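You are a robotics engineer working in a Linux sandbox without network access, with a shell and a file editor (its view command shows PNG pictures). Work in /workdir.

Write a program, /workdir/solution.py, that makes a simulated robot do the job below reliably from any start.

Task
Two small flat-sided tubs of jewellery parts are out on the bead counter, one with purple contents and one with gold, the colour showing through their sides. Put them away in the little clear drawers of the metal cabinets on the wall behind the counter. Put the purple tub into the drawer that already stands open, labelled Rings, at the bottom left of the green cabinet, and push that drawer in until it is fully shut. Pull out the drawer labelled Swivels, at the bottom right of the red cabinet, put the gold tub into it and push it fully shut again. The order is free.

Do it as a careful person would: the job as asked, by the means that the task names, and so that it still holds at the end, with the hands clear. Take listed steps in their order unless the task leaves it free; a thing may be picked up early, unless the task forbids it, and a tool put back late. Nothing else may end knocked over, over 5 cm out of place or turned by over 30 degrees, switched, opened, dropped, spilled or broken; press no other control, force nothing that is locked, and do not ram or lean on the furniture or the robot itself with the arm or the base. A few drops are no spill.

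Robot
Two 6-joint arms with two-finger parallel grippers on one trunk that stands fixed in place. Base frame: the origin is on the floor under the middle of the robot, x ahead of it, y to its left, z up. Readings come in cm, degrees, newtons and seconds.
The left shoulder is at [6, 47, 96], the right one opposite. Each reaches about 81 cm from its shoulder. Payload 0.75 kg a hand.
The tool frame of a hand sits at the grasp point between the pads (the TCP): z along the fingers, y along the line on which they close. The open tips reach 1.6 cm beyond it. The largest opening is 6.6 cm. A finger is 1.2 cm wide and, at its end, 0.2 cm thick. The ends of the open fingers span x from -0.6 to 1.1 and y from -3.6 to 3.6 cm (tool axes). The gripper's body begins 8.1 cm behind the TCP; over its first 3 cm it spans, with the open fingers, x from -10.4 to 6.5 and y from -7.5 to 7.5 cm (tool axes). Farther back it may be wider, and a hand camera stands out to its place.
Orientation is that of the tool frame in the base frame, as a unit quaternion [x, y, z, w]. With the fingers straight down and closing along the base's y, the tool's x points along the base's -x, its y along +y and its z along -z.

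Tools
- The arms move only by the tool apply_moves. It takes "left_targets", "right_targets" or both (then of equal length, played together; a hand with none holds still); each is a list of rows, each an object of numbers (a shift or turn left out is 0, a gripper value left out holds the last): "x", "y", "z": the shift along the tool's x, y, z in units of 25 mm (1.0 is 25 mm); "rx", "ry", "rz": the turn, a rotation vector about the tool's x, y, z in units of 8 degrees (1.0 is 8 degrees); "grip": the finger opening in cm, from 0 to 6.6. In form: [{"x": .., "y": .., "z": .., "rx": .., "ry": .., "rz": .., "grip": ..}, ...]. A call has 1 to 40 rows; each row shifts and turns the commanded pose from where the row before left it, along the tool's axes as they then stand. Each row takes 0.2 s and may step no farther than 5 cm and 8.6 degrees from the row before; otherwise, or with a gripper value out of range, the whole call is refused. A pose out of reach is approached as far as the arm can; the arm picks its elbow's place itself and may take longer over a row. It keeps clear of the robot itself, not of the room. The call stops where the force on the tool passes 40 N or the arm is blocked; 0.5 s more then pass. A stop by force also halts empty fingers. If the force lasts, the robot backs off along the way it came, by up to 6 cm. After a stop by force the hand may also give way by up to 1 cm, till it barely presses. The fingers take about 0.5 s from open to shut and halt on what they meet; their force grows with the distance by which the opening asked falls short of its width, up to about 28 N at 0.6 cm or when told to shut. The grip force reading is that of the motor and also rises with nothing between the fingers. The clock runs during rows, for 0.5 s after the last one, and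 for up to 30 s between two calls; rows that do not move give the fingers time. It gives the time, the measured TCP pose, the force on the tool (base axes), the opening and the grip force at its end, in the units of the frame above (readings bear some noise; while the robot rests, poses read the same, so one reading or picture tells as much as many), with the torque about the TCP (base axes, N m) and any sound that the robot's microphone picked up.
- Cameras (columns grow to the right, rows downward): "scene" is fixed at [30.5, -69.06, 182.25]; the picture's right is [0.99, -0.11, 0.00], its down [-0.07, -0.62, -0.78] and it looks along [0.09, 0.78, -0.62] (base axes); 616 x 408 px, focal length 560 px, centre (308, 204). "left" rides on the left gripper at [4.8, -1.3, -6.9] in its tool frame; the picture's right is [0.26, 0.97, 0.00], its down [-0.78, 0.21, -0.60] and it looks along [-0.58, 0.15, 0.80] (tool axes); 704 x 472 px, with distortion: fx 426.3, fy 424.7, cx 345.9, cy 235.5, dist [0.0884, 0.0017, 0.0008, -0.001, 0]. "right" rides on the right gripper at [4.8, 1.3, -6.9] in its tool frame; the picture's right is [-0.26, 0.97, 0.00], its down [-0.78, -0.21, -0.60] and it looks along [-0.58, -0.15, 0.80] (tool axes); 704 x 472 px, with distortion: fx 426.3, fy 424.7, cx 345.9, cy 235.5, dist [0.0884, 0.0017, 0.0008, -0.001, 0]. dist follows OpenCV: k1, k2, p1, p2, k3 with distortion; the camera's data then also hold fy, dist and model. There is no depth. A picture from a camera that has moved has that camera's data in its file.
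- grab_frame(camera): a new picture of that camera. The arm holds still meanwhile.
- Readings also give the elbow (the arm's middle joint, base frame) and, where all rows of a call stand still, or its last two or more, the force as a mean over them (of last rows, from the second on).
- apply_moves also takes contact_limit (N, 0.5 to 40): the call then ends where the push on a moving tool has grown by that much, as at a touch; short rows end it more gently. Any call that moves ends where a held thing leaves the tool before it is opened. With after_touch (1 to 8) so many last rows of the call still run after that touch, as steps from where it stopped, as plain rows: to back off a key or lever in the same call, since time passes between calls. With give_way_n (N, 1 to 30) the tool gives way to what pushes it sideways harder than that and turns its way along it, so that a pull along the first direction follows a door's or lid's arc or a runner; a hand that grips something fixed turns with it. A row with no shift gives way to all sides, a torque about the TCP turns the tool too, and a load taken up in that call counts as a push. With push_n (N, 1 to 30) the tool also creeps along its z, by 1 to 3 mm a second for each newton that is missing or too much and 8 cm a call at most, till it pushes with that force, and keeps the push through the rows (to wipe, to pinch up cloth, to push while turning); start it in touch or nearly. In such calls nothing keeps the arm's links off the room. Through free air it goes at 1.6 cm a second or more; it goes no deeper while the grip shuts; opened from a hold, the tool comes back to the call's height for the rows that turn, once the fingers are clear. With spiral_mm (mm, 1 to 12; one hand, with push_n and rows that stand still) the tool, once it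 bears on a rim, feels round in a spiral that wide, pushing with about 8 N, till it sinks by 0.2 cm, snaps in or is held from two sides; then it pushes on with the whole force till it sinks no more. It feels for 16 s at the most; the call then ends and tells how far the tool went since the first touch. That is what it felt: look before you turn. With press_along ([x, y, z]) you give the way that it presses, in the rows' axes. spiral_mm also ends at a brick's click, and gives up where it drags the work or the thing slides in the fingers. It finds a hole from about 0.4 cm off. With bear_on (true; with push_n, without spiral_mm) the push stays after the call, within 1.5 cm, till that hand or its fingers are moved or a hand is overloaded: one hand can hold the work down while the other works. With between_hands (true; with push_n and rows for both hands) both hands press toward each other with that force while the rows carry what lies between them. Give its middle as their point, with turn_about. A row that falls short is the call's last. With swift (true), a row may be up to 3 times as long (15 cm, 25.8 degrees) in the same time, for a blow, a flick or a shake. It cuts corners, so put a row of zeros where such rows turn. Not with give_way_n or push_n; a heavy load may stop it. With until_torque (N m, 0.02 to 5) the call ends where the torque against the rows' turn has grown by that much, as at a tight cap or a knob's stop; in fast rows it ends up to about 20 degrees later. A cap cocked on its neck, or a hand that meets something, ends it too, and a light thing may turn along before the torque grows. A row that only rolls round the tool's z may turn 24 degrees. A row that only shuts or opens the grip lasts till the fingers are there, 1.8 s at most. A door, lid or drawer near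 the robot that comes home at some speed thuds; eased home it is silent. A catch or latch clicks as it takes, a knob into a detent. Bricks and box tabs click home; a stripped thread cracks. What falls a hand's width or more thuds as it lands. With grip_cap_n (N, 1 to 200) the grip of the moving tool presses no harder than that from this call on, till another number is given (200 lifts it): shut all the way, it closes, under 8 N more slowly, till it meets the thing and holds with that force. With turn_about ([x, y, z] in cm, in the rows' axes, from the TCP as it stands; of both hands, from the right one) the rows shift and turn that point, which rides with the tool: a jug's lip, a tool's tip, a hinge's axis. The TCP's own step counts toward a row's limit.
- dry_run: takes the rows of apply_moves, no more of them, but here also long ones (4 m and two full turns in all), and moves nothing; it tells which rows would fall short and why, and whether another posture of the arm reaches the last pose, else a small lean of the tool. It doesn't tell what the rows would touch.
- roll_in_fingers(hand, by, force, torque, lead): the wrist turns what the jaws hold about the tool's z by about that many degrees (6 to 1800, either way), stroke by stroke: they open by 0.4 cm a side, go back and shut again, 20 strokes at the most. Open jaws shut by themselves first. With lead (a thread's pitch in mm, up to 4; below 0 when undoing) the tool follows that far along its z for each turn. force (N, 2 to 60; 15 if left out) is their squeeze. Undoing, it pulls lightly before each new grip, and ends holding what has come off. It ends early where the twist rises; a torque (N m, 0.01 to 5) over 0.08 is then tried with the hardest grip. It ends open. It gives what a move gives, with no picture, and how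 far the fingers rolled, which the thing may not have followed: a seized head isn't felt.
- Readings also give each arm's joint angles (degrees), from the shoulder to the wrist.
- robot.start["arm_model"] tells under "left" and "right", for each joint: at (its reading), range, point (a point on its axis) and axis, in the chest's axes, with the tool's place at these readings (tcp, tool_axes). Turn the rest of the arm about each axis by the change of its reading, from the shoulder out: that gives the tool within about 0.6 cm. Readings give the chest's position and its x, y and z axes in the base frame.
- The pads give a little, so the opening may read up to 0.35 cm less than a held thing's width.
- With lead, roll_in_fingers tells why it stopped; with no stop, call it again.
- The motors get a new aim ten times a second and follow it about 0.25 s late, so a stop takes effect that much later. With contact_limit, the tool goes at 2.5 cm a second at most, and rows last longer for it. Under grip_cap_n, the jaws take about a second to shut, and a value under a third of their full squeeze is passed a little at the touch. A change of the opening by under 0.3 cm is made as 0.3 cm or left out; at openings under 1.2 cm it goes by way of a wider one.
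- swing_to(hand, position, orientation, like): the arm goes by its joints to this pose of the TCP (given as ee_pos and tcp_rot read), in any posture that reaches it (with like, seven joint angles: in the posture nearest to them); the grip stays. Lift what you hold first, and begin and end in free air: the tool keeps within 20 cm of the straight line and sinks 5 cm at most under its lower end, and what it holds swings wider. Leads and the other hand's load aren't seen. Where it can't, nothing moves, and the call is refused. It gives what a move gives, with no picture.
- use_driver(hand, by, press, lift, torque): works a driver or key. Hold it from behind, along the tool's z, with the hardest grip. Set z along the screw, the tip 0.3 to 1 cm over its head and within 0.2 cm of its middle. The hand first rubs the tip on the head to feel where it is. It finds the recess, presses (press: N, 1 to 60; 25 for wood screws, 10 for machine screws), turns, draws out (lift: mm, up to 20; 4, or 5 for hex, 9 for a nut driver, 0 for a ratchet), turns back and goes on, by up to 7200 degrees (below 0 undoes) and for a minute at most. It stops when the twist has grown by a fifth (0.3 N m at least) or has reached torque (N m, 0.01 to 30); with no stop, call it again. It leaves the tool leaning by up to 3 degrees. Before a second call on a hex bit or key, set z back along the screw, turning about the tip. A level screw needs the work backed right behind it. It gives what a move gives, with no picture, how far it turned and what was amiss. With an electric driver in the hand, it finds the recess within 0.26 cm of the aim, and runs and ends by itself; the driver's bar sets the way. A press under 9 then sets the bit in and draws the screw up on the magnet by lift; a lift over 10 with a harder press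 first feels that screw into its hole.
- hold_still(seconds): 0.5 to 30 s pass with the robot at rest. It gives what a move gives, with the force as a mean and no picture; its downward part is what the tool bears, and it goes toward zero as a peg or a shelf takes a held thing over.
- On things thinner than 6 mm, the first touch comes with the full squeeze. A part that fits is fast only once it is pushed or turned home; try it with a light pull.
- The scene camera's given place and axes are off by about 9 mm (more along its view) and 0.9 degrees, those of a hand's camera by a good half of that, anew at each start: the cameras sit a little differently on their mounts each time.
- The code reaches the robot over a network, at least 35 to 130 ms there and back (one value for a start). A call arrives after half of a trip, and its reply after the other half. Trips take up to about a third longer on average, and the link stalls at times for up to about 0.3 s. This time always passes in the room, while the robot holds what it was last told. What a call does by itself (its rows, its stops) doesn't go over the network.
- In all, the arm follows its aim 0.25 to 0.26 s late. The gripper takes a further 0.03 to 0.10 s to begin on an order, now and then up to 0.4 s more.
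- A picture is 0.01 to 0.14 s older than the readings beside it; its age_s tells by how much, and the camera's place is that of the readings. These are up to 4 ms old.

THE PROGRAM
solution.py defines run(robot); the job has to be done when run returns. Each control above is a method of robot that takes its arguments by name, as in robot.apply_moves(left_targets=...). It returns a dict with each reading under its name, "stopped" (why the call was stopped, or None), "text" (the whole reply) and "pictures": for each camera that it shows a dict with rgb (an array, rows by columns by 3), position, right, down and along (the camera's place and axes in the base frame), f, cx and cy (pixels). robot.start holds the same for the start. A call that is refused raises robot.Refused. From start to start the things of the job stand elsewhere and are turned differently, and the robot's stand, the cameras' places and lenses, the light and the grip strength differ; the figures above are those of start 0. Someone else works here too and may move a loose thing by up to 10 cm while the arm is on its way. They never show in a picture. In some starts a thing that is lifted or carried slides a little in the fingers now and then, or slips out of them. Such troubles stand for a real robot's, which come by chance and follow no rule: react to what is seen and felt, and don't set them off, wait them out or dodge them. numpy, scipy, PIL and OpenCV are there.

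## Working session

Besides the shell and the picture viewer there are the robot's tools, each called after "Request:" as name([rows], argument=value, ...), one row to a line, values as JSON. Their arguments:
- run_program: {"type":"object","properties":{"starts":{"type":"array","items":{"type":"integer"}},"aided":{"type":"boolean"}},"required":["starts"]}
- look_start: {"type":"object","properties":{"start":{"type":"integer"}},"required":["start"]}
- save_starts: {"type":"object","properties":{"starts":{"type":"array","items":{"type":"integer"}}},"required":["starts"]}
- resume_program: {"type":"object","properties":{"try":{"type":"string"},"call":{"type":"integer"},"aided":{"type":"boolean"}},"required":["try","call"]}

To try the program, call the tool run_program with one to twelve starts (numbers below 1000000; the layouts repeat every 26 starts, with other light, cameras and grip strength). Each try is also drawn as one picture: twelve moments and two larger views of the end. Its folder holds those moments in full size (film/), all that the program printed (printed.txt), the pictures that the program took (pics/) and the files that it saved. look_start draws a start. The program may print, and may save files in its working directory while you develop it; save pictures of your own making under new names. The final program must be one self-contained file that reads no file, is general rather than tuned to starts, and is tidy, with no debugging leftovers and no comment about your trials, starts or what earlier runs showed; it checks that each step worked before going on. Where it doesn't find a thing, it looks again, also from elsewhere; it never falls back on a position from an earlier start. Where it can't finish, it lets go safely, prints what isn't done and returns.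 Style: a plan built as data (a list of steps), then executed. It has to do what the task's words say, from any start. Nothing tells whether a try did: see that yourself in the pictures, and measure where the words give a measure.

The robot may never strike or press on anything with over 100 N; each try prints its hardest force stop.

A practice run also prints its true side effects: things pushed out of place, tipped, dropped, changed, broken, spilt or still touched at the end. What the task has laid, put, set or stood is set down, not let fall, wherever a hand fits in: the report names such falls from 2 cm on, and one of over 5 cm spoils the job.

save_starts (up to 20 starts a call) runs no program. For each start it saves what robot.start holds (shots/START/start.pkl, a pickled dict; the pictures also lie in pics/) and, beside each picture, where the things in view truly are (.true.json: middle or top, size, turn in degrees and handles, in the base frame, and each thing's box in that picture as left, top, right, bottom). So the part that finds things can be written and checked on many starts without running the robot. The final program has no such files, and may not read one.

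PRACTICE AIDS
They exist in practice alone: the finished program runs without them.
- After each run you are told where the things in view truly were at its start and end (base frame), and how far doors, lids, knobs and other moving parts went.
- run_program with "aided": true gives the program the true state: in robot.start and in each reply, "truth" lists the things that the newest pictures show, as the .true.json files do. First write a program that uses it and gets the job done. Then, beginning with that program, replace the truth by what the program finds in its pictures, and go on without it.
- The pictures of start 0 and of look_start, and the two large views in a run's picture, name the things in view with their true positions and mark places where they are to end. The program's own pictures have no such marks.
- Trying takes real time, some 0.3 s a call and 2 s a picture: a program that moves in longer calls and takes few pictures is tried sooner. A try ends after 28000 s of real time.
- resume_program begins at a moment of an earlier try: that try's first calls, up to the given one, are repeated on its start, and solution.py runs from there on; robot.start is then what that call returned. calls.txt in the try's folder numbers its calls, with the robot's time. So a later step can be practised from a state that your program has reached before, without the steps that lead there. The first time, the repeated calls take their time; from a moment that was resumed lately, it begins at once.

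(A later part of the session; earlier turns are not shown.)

```bash
cd /workdir; cat mk.sh; wc -l src/*.py solution.py; cat src/e_job.py
```

```text
#!/bin/bash
cd /workdir; if [ "$1" = final ]; then cat src/[a-w]_*.py > solution.py; else cat src/[a-w]_*.py src/z_dev.py $1 > solution.py; fi; python -m py_compile solution.py
   157 src/a_geo.py
   518 src/b_vis.py
   240 src/c_arm.py
   239 src/d_room.py
   423 src/e_job.py
    82 src/z_dev.py
  1577 solution.py
  3236 total

# ---------------------------------------------------------------- the steps

class Job:
    """The steps of the plan. Each checks its own outcome and raises Trouble if it is wrong."""

    def __init__(self, robot):
        self.robot, self.room = robot, Room()
        self.arms = [Arm(robot, side) for side in ("left", "right")]
        self.working = self.scene_camera = None
        self.lifted, self.stowed = set(), set()

    # ---- looking

    def scene(self):
        """A new picture of the scene camera, without the hands and forearms."""
        view = View(self.robot.grab_frame(camera="scene")["pictures"]["scene"])
        if self.scene_camera is not None:
            view.camera = self.scene_camera
        for arm in self.arms:
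            for centre, radius in zip(*arm.balls(arm.read())):
                view.hide(centre + 0.8 * radius * CUBE, view.camera)
        return view

    def survey(self):
        """Fix the room frame by the cabinets, as the scene camera or else a hand sees them."""
        scene = self.scene()
        self.scene_camera = scene.room_camera(self.room.outs, aim=0.6)
        if self.scene_camera is not None:
            shift = offset(scene.camera, self.scene_camera)[:3] * (0.5, 1, 0)
        else:
            shift = self.survey_by_hand()
            self.scene_camera = shifted(scene.camera, shift)
        for arm in self.arms:
            arm.error[6:] = shift

    def survey_by_hand(self):
        """The shift into the room frame, from the first lookout that shows the open drawer."""
        for y, arm in itertools.product((25, 12, 38, 31, 18), self.arms):
            side, start = np.sign(arm.shoulder[1]), arm.read()
            lookout = arm.joints_for(pointing(-side * 15, 70, at=(44, side * y, 124)))
            arm.follow(joint_path(start, lookout))
            view = arm.view()
            camera = view.room_camera(self.room.outs, aim=2.0)
            arm.follow(joint_path(lookout, start))
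            if camera is not None:
                return offset(view.camera, camera)[:3] * Y
        raise Trouble("the cabinets are not in view")

    def measure(self, arm, view, drawer):
        """Locate a hand by the cabinets and measure a drawer. Tells whether the picture served."""
        outs = self.room.outs
        out = arm.locate(view, outs, drawer)
        if out is not None and drawer and arm.held is None:
            rough = view.drawer_out(drawer)
            if rough is None:
                return False
            if abs(rough - out) > 0.3:
                out = arm.locate(view, {**outs, drawer: rough}, drawer)
        if out is not None and drawer:
            outs[drawer] = float(np.clip(out, 0, TRAVEL))
        return out is not None

    def look(self, arm, drawer=None):
        """Take a picture and measure it; if it does not serve, look again from farther back."""
        for _ in range(3):
            view = arm.view()
            if self.measure(arm, view, drawer):
                return view
            arm.line(arm.above(shifted(arm.tool(), -2.5 * X), 2))
        raise Trouble(f"the {arm.side} camera does not make out the cabinets")

    def face(self, arm, drawer):
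        """Bring a hand to where it overlooks a drawer, or as near as it reaches, and look."""
        self.make_room(arm)
        toward = np.sign(arm.shoulder[1] + arm.error[7] - DRAWER_Y[drawer])
        for aside in range(0, 60, 4):
            at = (50, DRAWER_Y[drawer] + toward * aside, 113)
            for heading in (0, 8, 16):
                goal = pointing(-toward * heading, 66, at=at)
                if arm.reaches(goal, slack=5):
                    self.travel(arm, goal)
                    return self.look(arm, drawer if aside < 10 else None)
        raise Trouble(f"the {arm.side} arm cannot face the cabinets")

    def views_of_counter(self):
        """The scene camera's picture, and then the hands' pictures from one place after another."""
        yield self.scene()
        for x, y in itertools.product((37, 48), (7, -7, 21)):
            arm = self.nearest(y)
            self.ready(arm)
            heading = np.degrees(np.arctan2(y - arm.shoulder[1] - arm.error[7], x)) / 2
            goal = arm.above(pointing(heading, 38, at=(x, y, 100)), 14)
            if arm.reaches(goal):
                self.travel(arm, goal)
                yield arm.view()
                yield self.scene()

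    def find(self, colour):
        """The pose of the tub of this colour on the counter."""
        for count, view in enumerate(self.views_of_counter()):
            seen = self.room.take_in(view, afresh=count == 0)
            colours = [view.colour(tub) for tub in seen]
            if colours.count(colour) == 1:
                return seen[colours.index(colour)]
            all_seen = len(seen) + len(self.stowed) == 2
            if all_seen and colours.count(None) == 1 and colour not in colours:
                return seen[colours.index(None)]
        raise Trouble(f"the {colour} tub is nowhere to be seen on the counter")

    # ---- moving about

    def nearest(self, y):
        return min(self.arms, key=lambda arm: abs(arm.shoulder[1] + arm.error[7] - y))

    def other(self, arm):
        return self.arms[arm is self.arms[0]]

    def travel(self, arm, goal):
        travel(arm, arm.joints_for(goal), self.room, self.other(arm))

    def park(self, arm):
        """Fold an arm back over its own side, unless it is there."""
        joints = arm.read()
        if abs(joints[0]) > 12 or arm.tool()[0, 3] > 36:
            travel(arm, np.r_[0, -22, 85, 0, 100, joints[5]], self.room, self.other(arm))

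    def make_room(self, arm):
        self.park(self.other(arm))
        self.working = arm

    def ready(self, arm):
        """Clear the way for an arm, and locate its hand if that has not been done."""
        self.make_room(arm)
        if not arm.located:
            self.face(arm, "Rings")

    def rest(self):
        for arm in self.arms:
            self.park(arm)

    # ---- tubs

    def choose(self, tub, drawer):
        """The best grasp of a tub, and where to set it down if it cannot go straight to the drawer.

        A tipped tub is righted by quarter turns: first onto its end, and then onto its bottom.
        """
        arms, room, rest = self.arms, self.room, rest_of(tub)
        placing = {(arm, style): best_placing(arm, hold(style), drawer, room.outs[drawer])[1]
                   for arm in arms for style in STOWING_STYLES}

        def stowing(tub):
            return [grasp._replace(cost=grasp.cost + placing[grasp.arm, grasp.style])
                    for grasp in grasps(arms, tub, room, STOWING_STYLES)]

        def turning(tub):
            return grasps(arms, tub, room, TURNING_STYLES)

        def from_lid_side(tub):
            return [grasp for grasp in turning(tub) if grasp.held[2, 2] < -0.6]

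        def least(options):
            return lambda spot: min((grasp.cost for grasp in options(spot)), default=np.inf)

        movable = grasps(arms, tub, room, MOVING_STYLES)
        if rest == "upright":
            direct, cost = stowing(tub), least(stowing)(tub)
            choice = None
            if cost > min(placing.values()) + 1.0:
                choice = best_move(movable, tub, room, "upright", least(stowing), cost - 0.8)
            if choice is None and cost < np.inf:
                choice = min(direct, key=lambda grasp: grasp.cost), None
        elif rest == "on end":
            choice = (best_move(from_lid_side(tub), tub, room, "upright", least(stowing))
                      or best_move(movable, tub, room, rest, least(from_lid_side)))
        else:
            choice = (best_move(turning(tub), tub, room, "on end", least(from_lid_side))
                      or best_move(movable, tub, room, rest, least(turning)))
        if choice is None:
            raise Trouble("the tub is out of reach")
        return choice

    def pick(self, colour, drawer, tub):
        """Take a tub off the counter. Gives the arm, and where to set the tub down, if need be."""
        for _ in range(8):
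            grasp, spot = self.choose(tub, drawer)
            arm, hover = grasp.arm, grasp.arm.above(grasp.tool, 12)
            self.ready(arm)
            miss = offset(arm.tool(), hover)
            away = np.linalg.norm(miss[:3]) > 3 or np.linalg.norm(miss[3:]) > 25
            if away or arm.opening() < WIDE - 0.2:
                arm.grip(WIDE)
                self.travel(arm, hover)
                seen = self.room.take_in(arm.view())
                near = [new for new in seen if apart(new, tub) < 3.5]
                tub = near[0] if near else self.find(colour)
            elif self.take(grasp, colour):
                return arm, spot
            else:
                tub = self.find(colour)
        raise Trouble(f"the {colour} tub could not be taken")

    def take(self, grasp, colour):
        """Come down on a tub, watching it, and lift it. Tells whether it was still there."""
        arm, tool = grasp.arm, grasp.tool
        for _ in range(4):
            arm.settle(shifted(tool, 3.5 * Z), within=(0.2, 0.2, 0.5))
            tub = arm.view().tub_near(tool @ grasp.held)
            if tub is None:
                arm.line(arm.above(tool, 12))
                return False
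            change = offset(tool @ grasp.held, tub)
            tool = tub @ np.linalg.inv(grasp.held)
            if np.abs(change[:3]).max() < 0.5 and abs(change[5]) < 4:
                break
        arm.line(shifted(tool, 0.6 * Z), step=0.8)
        arm.settle(tool, within=(0.2, 0.2, 0.2))
        arm.grip(0)
        self.lifted.add(colour)
        if not arm.grips(grasp.held):
            raise Trouble(f"the fingers closed to {arm.opening():.1f} cm, not on the {colour} tub")
        arm.held = np.linalg.inv(arm.tool()) @ tub
        arm.grasp = grasp._replace(tool=arm.tool(), held=arm.held)
        self.room.forget(tub)
        arm.line(shifted(tool, 4 * Z), step=1.0)
        arm.line(arm.above(tool, 12))
        if rest_of(tub) == "upright":
            view = arm.view()
            self.check_hold(arm, view)
            if view.colour(arm.tool() @ arm.held) not in (colour, None):
                raise Trouble(f"the tub in the hand is not the {colour} one")
        return True

    def check_hold(self, arm, view):
        """Measure how the tub lies in the fingers now."""
        held = arm.held_tub(view, arm.held) if arm.grips(arm.held) else None
        if held is None:
            raise Trouble("the tub is not in the fingers as it should be")
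        arm.held = held

    def set_down(self, arm, spot):
        """Set the held tub on the counter at this pose, and let go.

        A tub that has swung down in the fingers is stood on its low end and laid over about it.
        """
        held = arm.grasp.held
        tool = spot @ np.linalg.inv(held)
        self.travel(arm, arm.above(tool, 12))
        swing = 0
        if rest_of(spot) == "upright":
            now = arm.held_tub(arm.view(), arm.held)
            swing = 80 if now is None else np.linalg.norm(offset(held, now)[3:])
            tool = spot @ np.linalg.inv(now) if swing < 10 else tool
        if swing < 10:
            arm.line(shifted(tool, 4 * Z))
            arm.line(shifted(tool, 1.0 * Z), step=1.0)
            arm.line(shifted(tool, -0.5 * Z), step=0.4, touching=True)
        else:
            lever = (spot[:3, 3] - placed(tool, GRIP_POINT)) * (1, 1, 0)
            length = np.linalg.norm(lever) + TUB_LENGTH / 2
            for angle in np.radians(np.linspace(min(3 * swing, 80), 0, 7)):
                arc = length * (np.sin(angle) * Z + (1 - np.cos(angle)) * unit(lever))
                arm.line(shifted(tool, arc + 0.4 * Z), step=0.8, touching=True)
        self.let_go(arm, WIDE)
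        arm.line(shifted(tool, 4 * Z), step=1.0)
        arm.line(arm.above(tool, 12))

    def let_go(self, arm, opening):
        arm.grip(opening)
        arm.held = None

    def stow(self, colour, drawer):
        """Put a tub into a drawer, after making sure that it stands fully open."""
        if colour in self.lifted and self.lies_in(self.nearest(DRAWER_Y[drawer]), drawer):
            return self.stowed.add(colour)
        tub = self.find(colour)
        self.pull(drawer)
        for _ in range(6):
            arm, tub = self.pick(colour, drawer, tub)
            if tub is None:
                break
            self.set_down(arm, tub)
        else:
            raise Trouble(f"no arm can take the {colour} tub to its drawer")
        self.face(arm, drawer)
        for height in (6.5, 3.0):
            tool = self.placing(arm, drawer)
            arm.settle(over_drawer(arm, tool, height), within=(0.3, 0.15, 0.6))
            view = arm.view()
            self.check_hold(arm, view)
            arm.locate(view, self.room.outs, drawer, 0.1)
        tool = self.placing(arm, drawer)
        arm.settle(over_drawer(arm, tool, 1.2), within=(0.3, 0.12, 0.5))
        arm.line(shifted(tool, -0.2 * Z), step=0.4, touching=True)
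        self.let_go(arm, RELEASE)
        arm.line(shifted(tool, 3 * Z - 1.5 * X), step=0.8)
        arm.grip(WIDE)
        if not self.lies_in(arm, drawer):
            raise Trouble(f"the {colour} tub is not seen lying in the {drawer} drawer")
        self.stowed.add(colour)

    def placing(self, arm, drawer):
        """The tool pose at which to let go of the held tub in a drawer."""
        tool, _ = best_placing(arm, arm.held, drawer, self.room.outs[drawer])
        if tool is None:
            raise Trouble("the tub lies badly in the fingers")
        return tool

    def lies_in(self, arm, drawer):
        """Whether a tub lies flat in an open drawer."""
        view = self.face(arm, drawer)
        middle = (FRONT_X - self.room.outs[drawer] + 6, DRAWER_Y[drawer], FLOOR_Z + TUB_HEIGHT)
        tub, fit = view.fit_lid(pose(middle), spread(1.2, 0.4, 0.25, 2, 2, 5), view.camera)
        return fit.count > 50 and fit.share > 0.72 and slant(tub) < 10

    # ---- drawers

    def pull(self, drawer):
        """Pinch a drawer's handle by its ends and draw the drawer out, unless it is out."""
        arm = self.nearest(DRAWER_Y[drawer])
        self.face(arm, drawer)
        bar, end = HANDLE_X - self.room.outs[drawer], HANDLE_X - TRAVEL + 0.2
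        if bar - end > 0.6:
            pads = (0.4, 0, TIP_Z - 0.8)
            at = runway(arm, drawer, pads, HANDLE_Z, (bar, end - 2.5), skew_cost=0.03)
            arm.grip(4.8)
            arm.line(shifted(at(bar - 5), 4 * Z))
            self.look(arm, drawer)
            arm.settle(at(bar - 2.2), within=(0.4, 0.15, 0.2))
            arm.locate(arm.view(), self.room.outs)
            arm.settle(at(bar - 0.6), within=(0.3, 0.2, 0.2))
            arm.settle(at(bar), within=(0.15, 0.25, 0.25))
            arm.grip(0, grip_cap_n=15)
            if abs(arm.opening() - 2 * HANDLE_HALF[1]) > 0.6:
                raise Trouble(f"the fingers closed to {arm.opening():.1f} cm, not on the handle")
            self.room.outs[drawer] = HANDLE_X - end
            arm.line(at(end + 1.5), step=0.8)
            arm.line(at(end), step=0.4, touching=True)
            arm.grip(4.8, grip_cap_n=200)
            arm.line(at(end - 2.5), step=1.0)
            arm.line(shifted(at(end - 2.5), 8 * Z))
            self.face(arm, drawer)
        if self.room.outs[drawer] < TRAVEL - 0.9:
            raise Trouble(f"the {drawer} drawer is only {self.room.outs[drawer]:.1f} cm out")

    def shut(self, drawer):
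        """Push a drawer home with the closed fingertips on its label."""
        arm = self.nearest(DRAWER_Y[drawer])
        self.face(arm, drawer)
        front = FRONT_X - self.room.outs[drawer]
        tips = (FINGER[0, 2], 0, TIP_Z)
        at = runway(arm, drawer, tips, LABEL_Z + 0.4, (front - 2, FRONT_X + 0.6), skew_cost=0.005)
        arm.line(shifted(at(front - 2), 4 * Z))
        for beyond, allowed in ((0.2, 0.05), (0.45, 0.1), (0.7, 0.15)):
            arm.grip(0)
            arm.settle(at(FRONT_X - self.room.outs[drawer] - 1.5), within=(0.5, 0.4, 0.4))
            arm.line(at(FRONT_X - 1.2), step=0.6)
            arm.line(at(FRONT_X + beyond), step=0.12, touching=True)
            self.room.outs[drawer] = 0.0
            arm.line(shifted(at(FRONT_X - 4.5), 2 * Z), step=1.2)
            arm.grip(WIDE)
            self.look(arm, drawer)
            if self.room.outs[drawer] < allowed:
                return arm.line(shifted(at(FRONT_X - 10), 7 * Z))
        raise Trouble(f"the {drawer} drawer still stands {self.room.outs[drawer]:.1f} cm out")

    def recover(self):
        """After a trouble, put a held tub back where it was and take the working hand back."""
        arm = self.working
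        if arm is None:
            return
        if arm.held is not None and arm.grips(arm.held):
            arm.line(arm.above(arm.tool(), max(1.0, RIM_Z + 8 - arm.tool()[2, 3])))
            self.set_down(arm, arm.grasp.tool @ arm.grasp.held)
            return
        in_drawer = arm.tool()[0, 3] > FRONT_X - TRAVEL - 3
        arm.held = None
        arm.grip(RELEASE if in_drawer else WIDE, grip_cap_n=200)
        if in_drawer:
            arm.line(shifted(arm.tool(), 2.5 * Z - 2.5 * X), step=1.0)
        arm.line(arm.above(arm.tool(), 5), step=1.0)
        arm.grip(WIDE)


TRIES = 6
PLAN = [
    ("find the cabinets", Job.survey),
    ("put the purple tub into the Rings drawer", Job.stow, "purple", "Rings"),
    ("shut the Rings drawer", Job.shut, "Rings"),
    ("pull out the Swivels drawer", Job.pull, "Swivels"),
    ("put the gold tub into the Swivels drawer", Job.stow, "gold", "Swivels"),
    ("shut the Swivels drawer", Job.shut, "Swivels"),
    ("take the hands clear", Job.rest),
]


def carry_out(job, words, step, *arguments):
    """Run one step of the plan, trying again after a trouble. Tells whether it is done."""
    for _ in range(TRIES):
        try:
            step(job, *arguments)
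            return True
        except (Trouble, job.robot.Refused) as trouble:
            print(f"Trying to {words}: {trouble}.")
        for _ in range(2):
            try:
                job.recover()
                break
            except (Trouble, job.robot.Refused) as trouble:
                print(f"Letting go and backing off: {trouble}.")
    return False


def run(robot):
    job = Job(robot)
    for index, entry in enumerate(PLAN):
        if not carry_out(job, *entry):
            clear = entry is not PLAN[-1] and carry_out(job, *PLAN[-1])
            left = PLAN[index:-1] if clear else PLAN[index:]
            print("Not done:", "; ".join(words for words, *_ in left) + ".")
            return
    print("Both tubs are put away and both drawers are shut.")
```

```bash
cd /workdir; cat src/a_geo.py src/c_arm.py
```

```text
"""Put the purple tub into the Rings drawer and the gold tub into the Swivels drawer.

Lengths are in cm, angles in degrees, and poses are 4 x 4 matrices. The room frame has the axes of
the base frame, shifted so that the Rings drawer lies at y = 0. The arm's readings are too rough
for drawers this small, so each hand is steered by its camera, which is first located against its
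own fingers and then against the cabinets.

The fingers are too thick to go down into a drawer beside a tub. A tub is therefore held at one
end, lowered with its other end down until that end is on the drawer's floor, and then let go.
"""
import itertools
from collections import namedtuple

import cv2
import numpy as np
from scipy.spatial.transform import Rotation

X, Y, Z = np.eye(3)
CUBE = np.array(list(itertools.product((-1, 1), repeat=3)))

# The furniture, in the room frame.
COUNTER_Z, COUNTER_X = 86.0, 23.0
DRAWER_Y = {"Rings": 0.0, "Swivels": 14.0}
COLUMN_PITCH, ROW_PITCH, TRAVEL = 8.2, 6.6, 11.5
HANDLE_X, HANDLE_Z, HANDLE_HALF = 64.2, 100.2, (0.25, 1.47, 0.53)
FRONT_X, FRONT_Z, FRONT_HALF = 65.82, 101.55, (3.61, 3.05)
LABEL_Z, LABEL_HALF = 102.53, (3.11, 0.92)
FRAME_X, FRAME_Z, FRAME_SIDE = 65.97, 97.82, 4.29
FLOOR_Z, RIM_Z, INNER_HALF, OUTER_HALF = 98.8, 104.3, 3.3, 3.5

# A tub's frame lies in the middle of its lid, with x along its length and z up.
TUB_LENGTH, TUB_WIDTH, TUB_HEIGHT = 6.3, 4.7, 2.65

# The gripper, in the tool frame. A finger's sections are (z, least x, most x, inner y, outer y).
WIDE, TIP_Z = 6.6, 1.58
FINGER = np.array([(TIP_Z, -0.03, 0.94, 0.0, 0.23), (-3.3, -1.8, 1.95, 0.46, 2.3),
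                   (-4.7, -2.6, 3.1, 0.6, 2.9), (-5.5, -2.7, 3.1, 0.7, 3.0)])


class Trouble(Exception):
    """A step did not work out."""


# ---------------------------------------------------------------- geometry

def unit(vector):
    return np.asarray(vector, float) / np.linalg.norm(vector)


def turn(axis, degrees):
    i, j = {"x": (1, 2), "y": (2, 0), "z": (0, 1)}[axis]
    cos, sin = np.cos(np.radians(degrees)), np.sin(np.radians(degrees))
    matrix = np.eye(3)
    matrix[i, i], matrix[i, j], matrix[j, i], matrix[j, j] = cos, -sin, sin, cos
    return matrix


def pose(position, rotation=np.eye(3)):
    matrix = np.eye(4)
    matrix[:3, :3], matrix[:3, 3] = rotation, position
    return matrix


def pointing(heading, tilt, lean=0.0, at=(0, 0, 0)):
    """A tool pose whose fingers tilt from straight down toward the heading, camera on top."""
    rotation = turn("z", heading) @ turn("x", lean) @ turn("y", -tilt) @ turn("x", 180)
    return pose(at, rotation)


def shifted(frame, shift):
    return pose(frame[:3, 3] + shift, frame[:3, :3])


def nudged(frame, change):
    """The frame shifted and turned about its own origin; change may be a stack of 6-vectors."""
    change = np.asarray(change, float)
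    out = np.broadcast_to(frame, change.shape[:-1] + (4, 4)).copy()
    out[..., :3, 3] += change[..., :3]
    spin = Rotation.from_rotvec(np.radians(change[..., 3:6])).as_matrix()
    out[..., :3, :3] = spin @ frame[:3, :3]
    return out


def offset(start, end):
    """The change that nudges start into end."""
    spin = Rotation.from_matrix(end[:3, :3] @ start[:3, :3].T).as_rotvec()
    return np.r_[end[:3, 3] - start[:3, 3], np.degrees(spin)]


def distance(one, other):
    return np.linalg.norm(one[:3, 3] - other[:3, 3])


def slant(frame):
    """How far a frame's z leans from the vertical."""
    return np.degrees(np.arccos(np.clip(frame[2, 2], -1, 1)))


def upmost(frame):
    """The axis of a frame, with its sign, that points most nearly up."""
    axis = np.abs(frame[2, :3]).argmax()
    return np.sign(frame[2, axis]) * np.eye(3)[axis]


def level(frame):
    """The frame turned so that this axis points straight up."""
    lean = np.cross(frame[:3, :3] @ upmost(frame), Z) + 1e-12
    return nudged(frame, np.r_[0, 0, 0, unit(lean) * np.degrees(np.arcsin(np.linalg.norm(lean)))])


def with_point_at(frame, point, place):
    """The frame shifted so that this point of it lies at that place."""
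    return pose(place - frame[:3, :3] @ point, frame[:3, :3])


def placed(frame, points):
    return points @ frame[:3, :3].T + frame[:3, 3]


def spread(*sigmas):
    return np.diag(np.square(sigmas))


def finger_corners(opening, side, sections):
    return np.array([(x, side * (opening / 2 + y), z) for z, x0, x1, y0, y1 in sections
                     for x in (x0, x1) for y in (y0, y1)])


TUB_SIZE, TUB_MIDDLE = np.array([TUB_LENGTH, TUB_WIDTH, TUB_HEIGHT]), -TUB_HEIGHT / 2 * Z
TUB_CORNERS = TUB_MIDDLE + TUB_SIZE / 2 * CUBE
FILLING_HALF, FILLING_MIDDLE, LID_THICKNESS = np.array([2.95, 2.15, 1.07]), -1.55 * Z, 0.4
RESTS = {"upright": np.eye(3), "on end": turn("y", 90), "on its side": turn("x", 90),
         "upside down": turn("x", 180)}


def rest_of(tub):
    """How a tub rests: one of RESTS."""
    x, y, z = upmost(tub)
    return "on end" if x else "on its side" if y else "upright" if z > 0 else "upside down"


def top_of(tub):
    """The middle of a tub's upmost face."""
    return placed(tub, TUB_MIDDLE + upmost(tub) * TUB_SIZE / 2)


def apart(tub, other):
    """How far apart the middles of two tubs are along the counter."""
    return np.linalg.norm((placed(tub, TUB_MIDDLE) - placed(other, TUB_MIDDLE))[:2])


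def resting(rest, x, y, heading):
    """The pose of a tub that rests on the counter in this way."""
    rotation = turn("z", heading) @ RESTS[rest]
    height = np.abs(rotation[2]) @ TUB_SIZE
    return with_point_at(pose(np.zeros(3), rotation), TUB_MIDDLE, (x, y, COUNTER_Z + height / 2))


# ---------------------------------------------------------------- arms

# Balls (x, y, z, radius) that cover the open hand, in the tool frame.
HAND_BALLS = np.array([
    (0.45, -3.3, 0.8, 0.9), (0.45, 3.3, 0.8, 0.9), (0.3, -4.1, -1.5, 1.5), (0.3, 4.1, -1.5, 1.5),
    (0.1, -4.8, -4.5, 2.5), (0.1, 4.8, -4.5, 2.5), (0, -5, -10, 3), (0, 5, -10, 3), (0, 0, -11, 4),
    (4.3, 0, -8.5, 2.5), (-7.3, 0, -11.5, 3.5), (-3.5, 0, -12, 3.5), (0, 0, -16, 4.2),
    (0, 0, -20, 4.5)])


def rows_between(start, end):
    """The rows of apply_moves that take the commanded pose from start to end."""
    change = offset(start, end)
    count = int(max(np.linalg.norm(change[:3]) / 4.8, np.linalg.norm(change[3:]) / 8.4)) + 1
    rows = []
    for k in range(count):
        axes = nudged(start, change * k / count)[:3, :3]
        values = np.r_[change[:3] @ axes / 2.5, change[3:] @ axes / 8] / count
        rows.append(dict(zip(("x", "y", "z", "rx", "ry", "rz"), values.tolist())))
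    return rows


class Arm:
    """An arm with its hand and camera. Poses are true ones in the room frame unless said."""

    UPPER, FORE, HAND, CRANK = 30.585, 30.0, 19.98, 11.23

    def __init__(self, robot, side):
        model = robot.start["arm_model"][side]
        self.robot, self.side, self.reply = robot, side, robot.start
        self.shoulder = np.add(model["point"][1], robot.start["chest position"])
        self.sign = np.sign(model["axis"][0][2])
        self.limits = np.delete(np.array(model["range"]), 2, axis=0)
        self.limits[2, 0], self.limits[4, 0] = 26, 12
        # How far the true joints lie from their readings, then the shift into the room frame.
        self.error = np.zeros(9)
        self.doubt = spread(1.5, 1, 1, 4, 2.5, 1.5, 0.7, 1, 0.4)
        self.looked_from = self.read()
        # Friction: how far each joint's aim has to lead it, going down (row 0) and up (row 1).
        self.lead = np.array([(-0.2, -1.4, -0.7, -0.4, -0.3, -0.3), (0.2, 0.4, 0.5, 0.4, 0.3, 0.3)])
        self.aim, self.way = self.read(), np.full(6, -1)
        self.mount = np.linalg.inv(self.reading()) @ camera_pose(robot.start["pictures"][side])
        self.mount_known = self.located = False
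        # The pose of a held tub in the tool frame, and the grasp by which it was taken.
        self.held = self.grasp = None

    def chain(self, joints):
        """The elbow's place and the tool's pose in the base frame."""
        swing = turn("z", self.sign * joints[0])
        elbow = self.shoulder + self.UPPER * (swing @ turn("y", joints[1] + self.CRANK))[:, 2]
        fore = swing @ turn("y", joints[1] + joints[2])
        tool = (fore @ turn("z", self.sign * joints[3]) @ turn("y", joints[4])
                @ turn("z", self.sign * joints[5]))
        return elbow, pose(elbow + self.FORE * fore[:, 2] + self.HAND * tool[:, 2], tool)

    def solve(self, tool):
        """Joint angles for a pose in the base frame; the arm is stretched if that is too far."""
        wrist = tool[:3, 3] - self.HAND * tool[:3, 2] - self.shoulder
        cosine = (wrist @ wrist - self.UPPER ** 2 - self.FORE ** 2) / (2 * self.UPPER * self.FORE)
        bend = np.arccos(np.clip(cosine, -1, 1))
        lift = (np.arctan2(np.hypot(*wrist[:2]), wrist[2])
                - np.arctan2(self.FORE * np.sin(bend), self.UPPER + self.FORE * np.cos(bend)))
        swing, lift, bend = np.degrees([np.arctan2(wrist[1], wrist[0]), lift, bend])
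        rest = (turn("z", swing) @ turn("y", lift + bend)).T @ tool[:3, :3]
        roll, pitch, spin = np.degrees([np.arctan2(rest[1, 2], rest[0, 2]),
                                        np.arccos(np.clip(rest[2, 2], -1, 1)),
                                        np.arctan2(rest[2, 1], -rest[2, 0])])
        return np.array([self.sign * swing, lift - self.CRANK, bend + self.CRANK,
                         self.sign * roll, pitch, self.sign * spin])

    def reading(self):
        rotation = Rotation.from_quat(self.reply[self.side + "_tcp_rot"]).as_matrix()
        return pose(self.reply[self.side + "_ee_pos"], rotation)

    def read(self):
        return self.solve(self.reading())

    def opening(self):
        return self.reply[self.side + "_opening"]

    def grips(self, held):
        """Whether the fingers stand as they do on a tub that has this pose in the tool frame."""
        return abs(self.opening() - TUB_SIZE[np.abs(held[1, :3]).argmax()]) < 0.5

    def tool(self, joints=None, error=None):
        """Where the tool truly is when the joints read so, by default as they do now."""
        joints = self.read() if joints is None else joints
        error = self.error if error is None else error
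        return shifted(self.chain(joints + error[:6])[1], error[6:])

    def joints_for(self, tool):
        return self.solve(shifted(tool, -self.error[6:])) - self.error[:6]

    def slack(self, joints):
        """How many degrees the joint nearest to a limit has left."""
        return np.minimum(joints - self.limits[:, 0], self.limits[:, 1] - joints).min()

    def reaches(self, *tools, slack=3.0):
        joints = np.array([self.joints_for(tool) for tool in tools])
        return self.slack(joints) > slack and np.ptp(joints, axis=0).max() < 90

    def strain(self, tool):
        """From 0 with a well bent elbow to 1 with the arm at full stretch."""
        return np.clip(1 - (self.joints_for(tool)[2] - self.limits[2, 0]) / 25, 0, 1) ** 2

    def above(self, tool, height):
        """The pose this much higher, drawn toward the shoulder if it would be out of reach."""
        inward = unit((self.shoulder + self.error[6:] - tool[:3, 3]) * (1, 1, 0))
        for back in np.linspace(0, 0.8 * height, 9):
            higher = shifted(tool, height * Z + back * inward)
            if self.joints_for(higher)[2] > self.limits[2, 0] + 2:
                break
        return higher

    def balls(self, joints):
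        """Centres and radii of balls that cover the hand, what it holds and the forearm."""
        elbow = self.chain(joints + self.error[:6])[0] + self.error[6:]
        tool = self.tool(joints)
        balls = HAND_BALLS
        if self.held is not None:
            balls = np.vstack([balls, np.r_[placed(self.held, TUB_CORNERS).mean(axis=0), 4.0]])
        fore = np.linspace(tool[:3, 3] - self.HAND * tool[:3, 2], elbow, 6)[1:]
        return np.vstack([placed(tool, balls[:, :3]), fore]), np.r_[balls[:, 3], np.full(5, 4.0)]

    def send(self, rows, **options):
        """Play rows, and tell whether they ran to their end."""
        for first in range(0, len(rows), 40):
            targets = {self.side + "_targets": rows[first:first + 40]}
            self.reply = self.robot.apply_moves(**targets, **options)
            if self.reply["stopped"]:
                self.aim, self.way = self.read(), np.full(6, -1)
                return False
        return True

    def follow(self, path, touching=False, resumes=2):
        """Go through these joint readings, leading each joint by its friction.

        A joint that goes on as it last went keeps its present lead; one that turns back gets the
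        lead that it last needed that way. A move that may end in a touch teaches nothing.
        """
        rows, start = [], self.read()
        last, lead = start, self.aim - start
        for joints in path:
            moves = np.abs(joints - last) > 0.08
            way = np.where(moves, joints > last, self.way)
            lead = np.where(way == self.way, lead, self.lead[way, range(6)])
            aim = np.where(moves, joints + lead, self.aim)
            rows += rows_between(self.chain(self.aim)[1], self.chain(aim)[1])
            self.aim, self.way, last = aim, way, np.where(moves, joints, last)
        if not self.send(rows):
            return self.resume(path, touching, resumes)
        gone = (self.read() - start) * (2 * self.way - 1)
        if touching:
            self.way = np.full(6, -1)
        for k in np.flatnonzero((self.way >= 0) & (gone > 1.0)):
            self.lead[self.way[k], k] = np.clip(self.aim[k] - self.read()[k], -2.5, 2.5)

    def resume(self, path, touching, resumes):
        """Deal with a stop. A stretched arm's own friction can read as a force that stops it."""
        why = self.reply["stopped"]
        if self.held is not None and not self.grips(self.held):
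            raise Trouble("the tub slipped out of the fingers")
        if "force" in why and touching:
            return
        if "force" not in why or not resumes or self.read()[2] > self.limits[2, 0] + 35:
            raise Trouble(f"the {self.side} arm {why}")
        nearest = np.linalg.norm(np.array(path) - self.read(), axis=1).argmin()
        self.follow(path[nearest:], touching, resumes - 1)

    def line(self, goal, step=2.0, touching=False):
        """Move the tool straight to the goal, by about step cm a row."""
        start = self.tool()
        change = offset(start, goal)
        count = int(max(np.linalg.norm(change[:3]), np.linalg.norm(change[3:]) / 3) / step) + 1
        path = [self.joints_for(nudged(start, change * (k + 1) / count)) for k in range(count)]
        if min(map(self.slack, path)) < -10:
            raise Trouble(f"the {self.side} arm does not reach there")
        self.follow(path, touching)

    def settle(self, goal, within=(0.15, 0.12, 0.3)):
        """Move to the goal in free air and take out what friction leaves over."""
        for _ in range(5):
            miss = offset(self.tool(), goal)
            if (np.abs(miss[:3]) < within).all() and np.abs(miss[3:]).max() < 1.2:
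                return
            self.line(goal, step=1.2)

    def grip(self, opening, **options):
        self.send([{"grip": float(opening)}], **options)

    def view(self):
        """A new picture of the hand's camera, without the fingers and what they hold."""
        view = View(self.robot.grab_frame(camera=self.side)["pictures"][self.side])
        if not self.mount_known:
            fit = view.fit(finger_edges(self.opening()), lambda change: nudged(self.mount, change),
                           spread(0.7, 0.5, 0.7, 0.4, 0.4, 0.4), contrast=0.15, tries=3000)
            if fit.share > 0.88:
                self.mount, self.mount_known = nudged(self.mount, fit.change), True
        for side, k in itertools.product((-1, 1), range(len(FINGER) - 1)):
            view.hide(finger_corners(self.opening(), side, FINGER[k:k + 2]), self.mount)
        view.camera = self.tool() @ self.mount
        return view

    def locate(self, view, outs, drawer=None, unsure=0.3):
        """Correct the arm's error by the cabinets in view, and measure how far a drawer is out.

        Gives the drawer's opening, or None if the picture does not fit.
        """
        if self.held is not None:
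            view.hide(placed(self.held, TUB_CORNERS), self.mount)
        joints, tool = self.read(), self.tool()
        wander = min(1.0, 0.15 + np.abs(joints - self.looked_from).max() / 50)
        doubt = self.doubt + wander ** 2 * spread(0.3, 0.3, 0.3, 1.5, 0.7, 0.7, 0.25, 0.25, 0.25)
        probes = [self.tool(error=self.error + step) for step in 0.01 * np.eye(9)]
        slope = 100 * np.array([offset(tool, probe) for probe in probes]).T
        prior = np.eye(7) * unsure ** 2
        prior[:6, :6] = slope @ doubt @ slope.T
        fit = view.fit(cabinet_edges(view.camera[:3, 3], outs, drawer),
                       lambda change: nudged(tool, change) @ self.mount, prior, tries=2500)
        if not self.mount_known or fit.count < 50 or fit.share < 0.45:
            return None
        gain = doubt @ slope.T @ np.linalg.inv(prior[:6, :6])
        self.error = self.error + gain @ fit.change[:6]
        self.doubt = doubt - gain @ (prior - fit.covariance)[:6, :6] @ gain.T
        self.error[6:] += offset(self.tool(), nudged(tool, fit.change))[:3]
        self.looked_from, self.located = joints, True
        view.camera = self.tool() @ self.mount
        return outs.get(drawer, 0.0) + fit.change[6]

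    def held_tub(self, view, guess):
        """The pose in the tool frame of a tub between the fingers, or None."""
        results = []
        for prior in (spread(0.5, 0.12, 0.5, 1.5, 8, 1.5), spread(1.0, 0.2, 1.0, 3, 20, 4)):
            results.append(view.fit_lid(guess, prior, self.mount, HELD_EDGES, contrast=0.04))
            if results[0][1].share > 0.85:
                break
        tub, fit = max(results, key=lambda result: result[1].count * result[1].share)
        return tub if fit.count > 25 and fit.share > 0.7 else None
```

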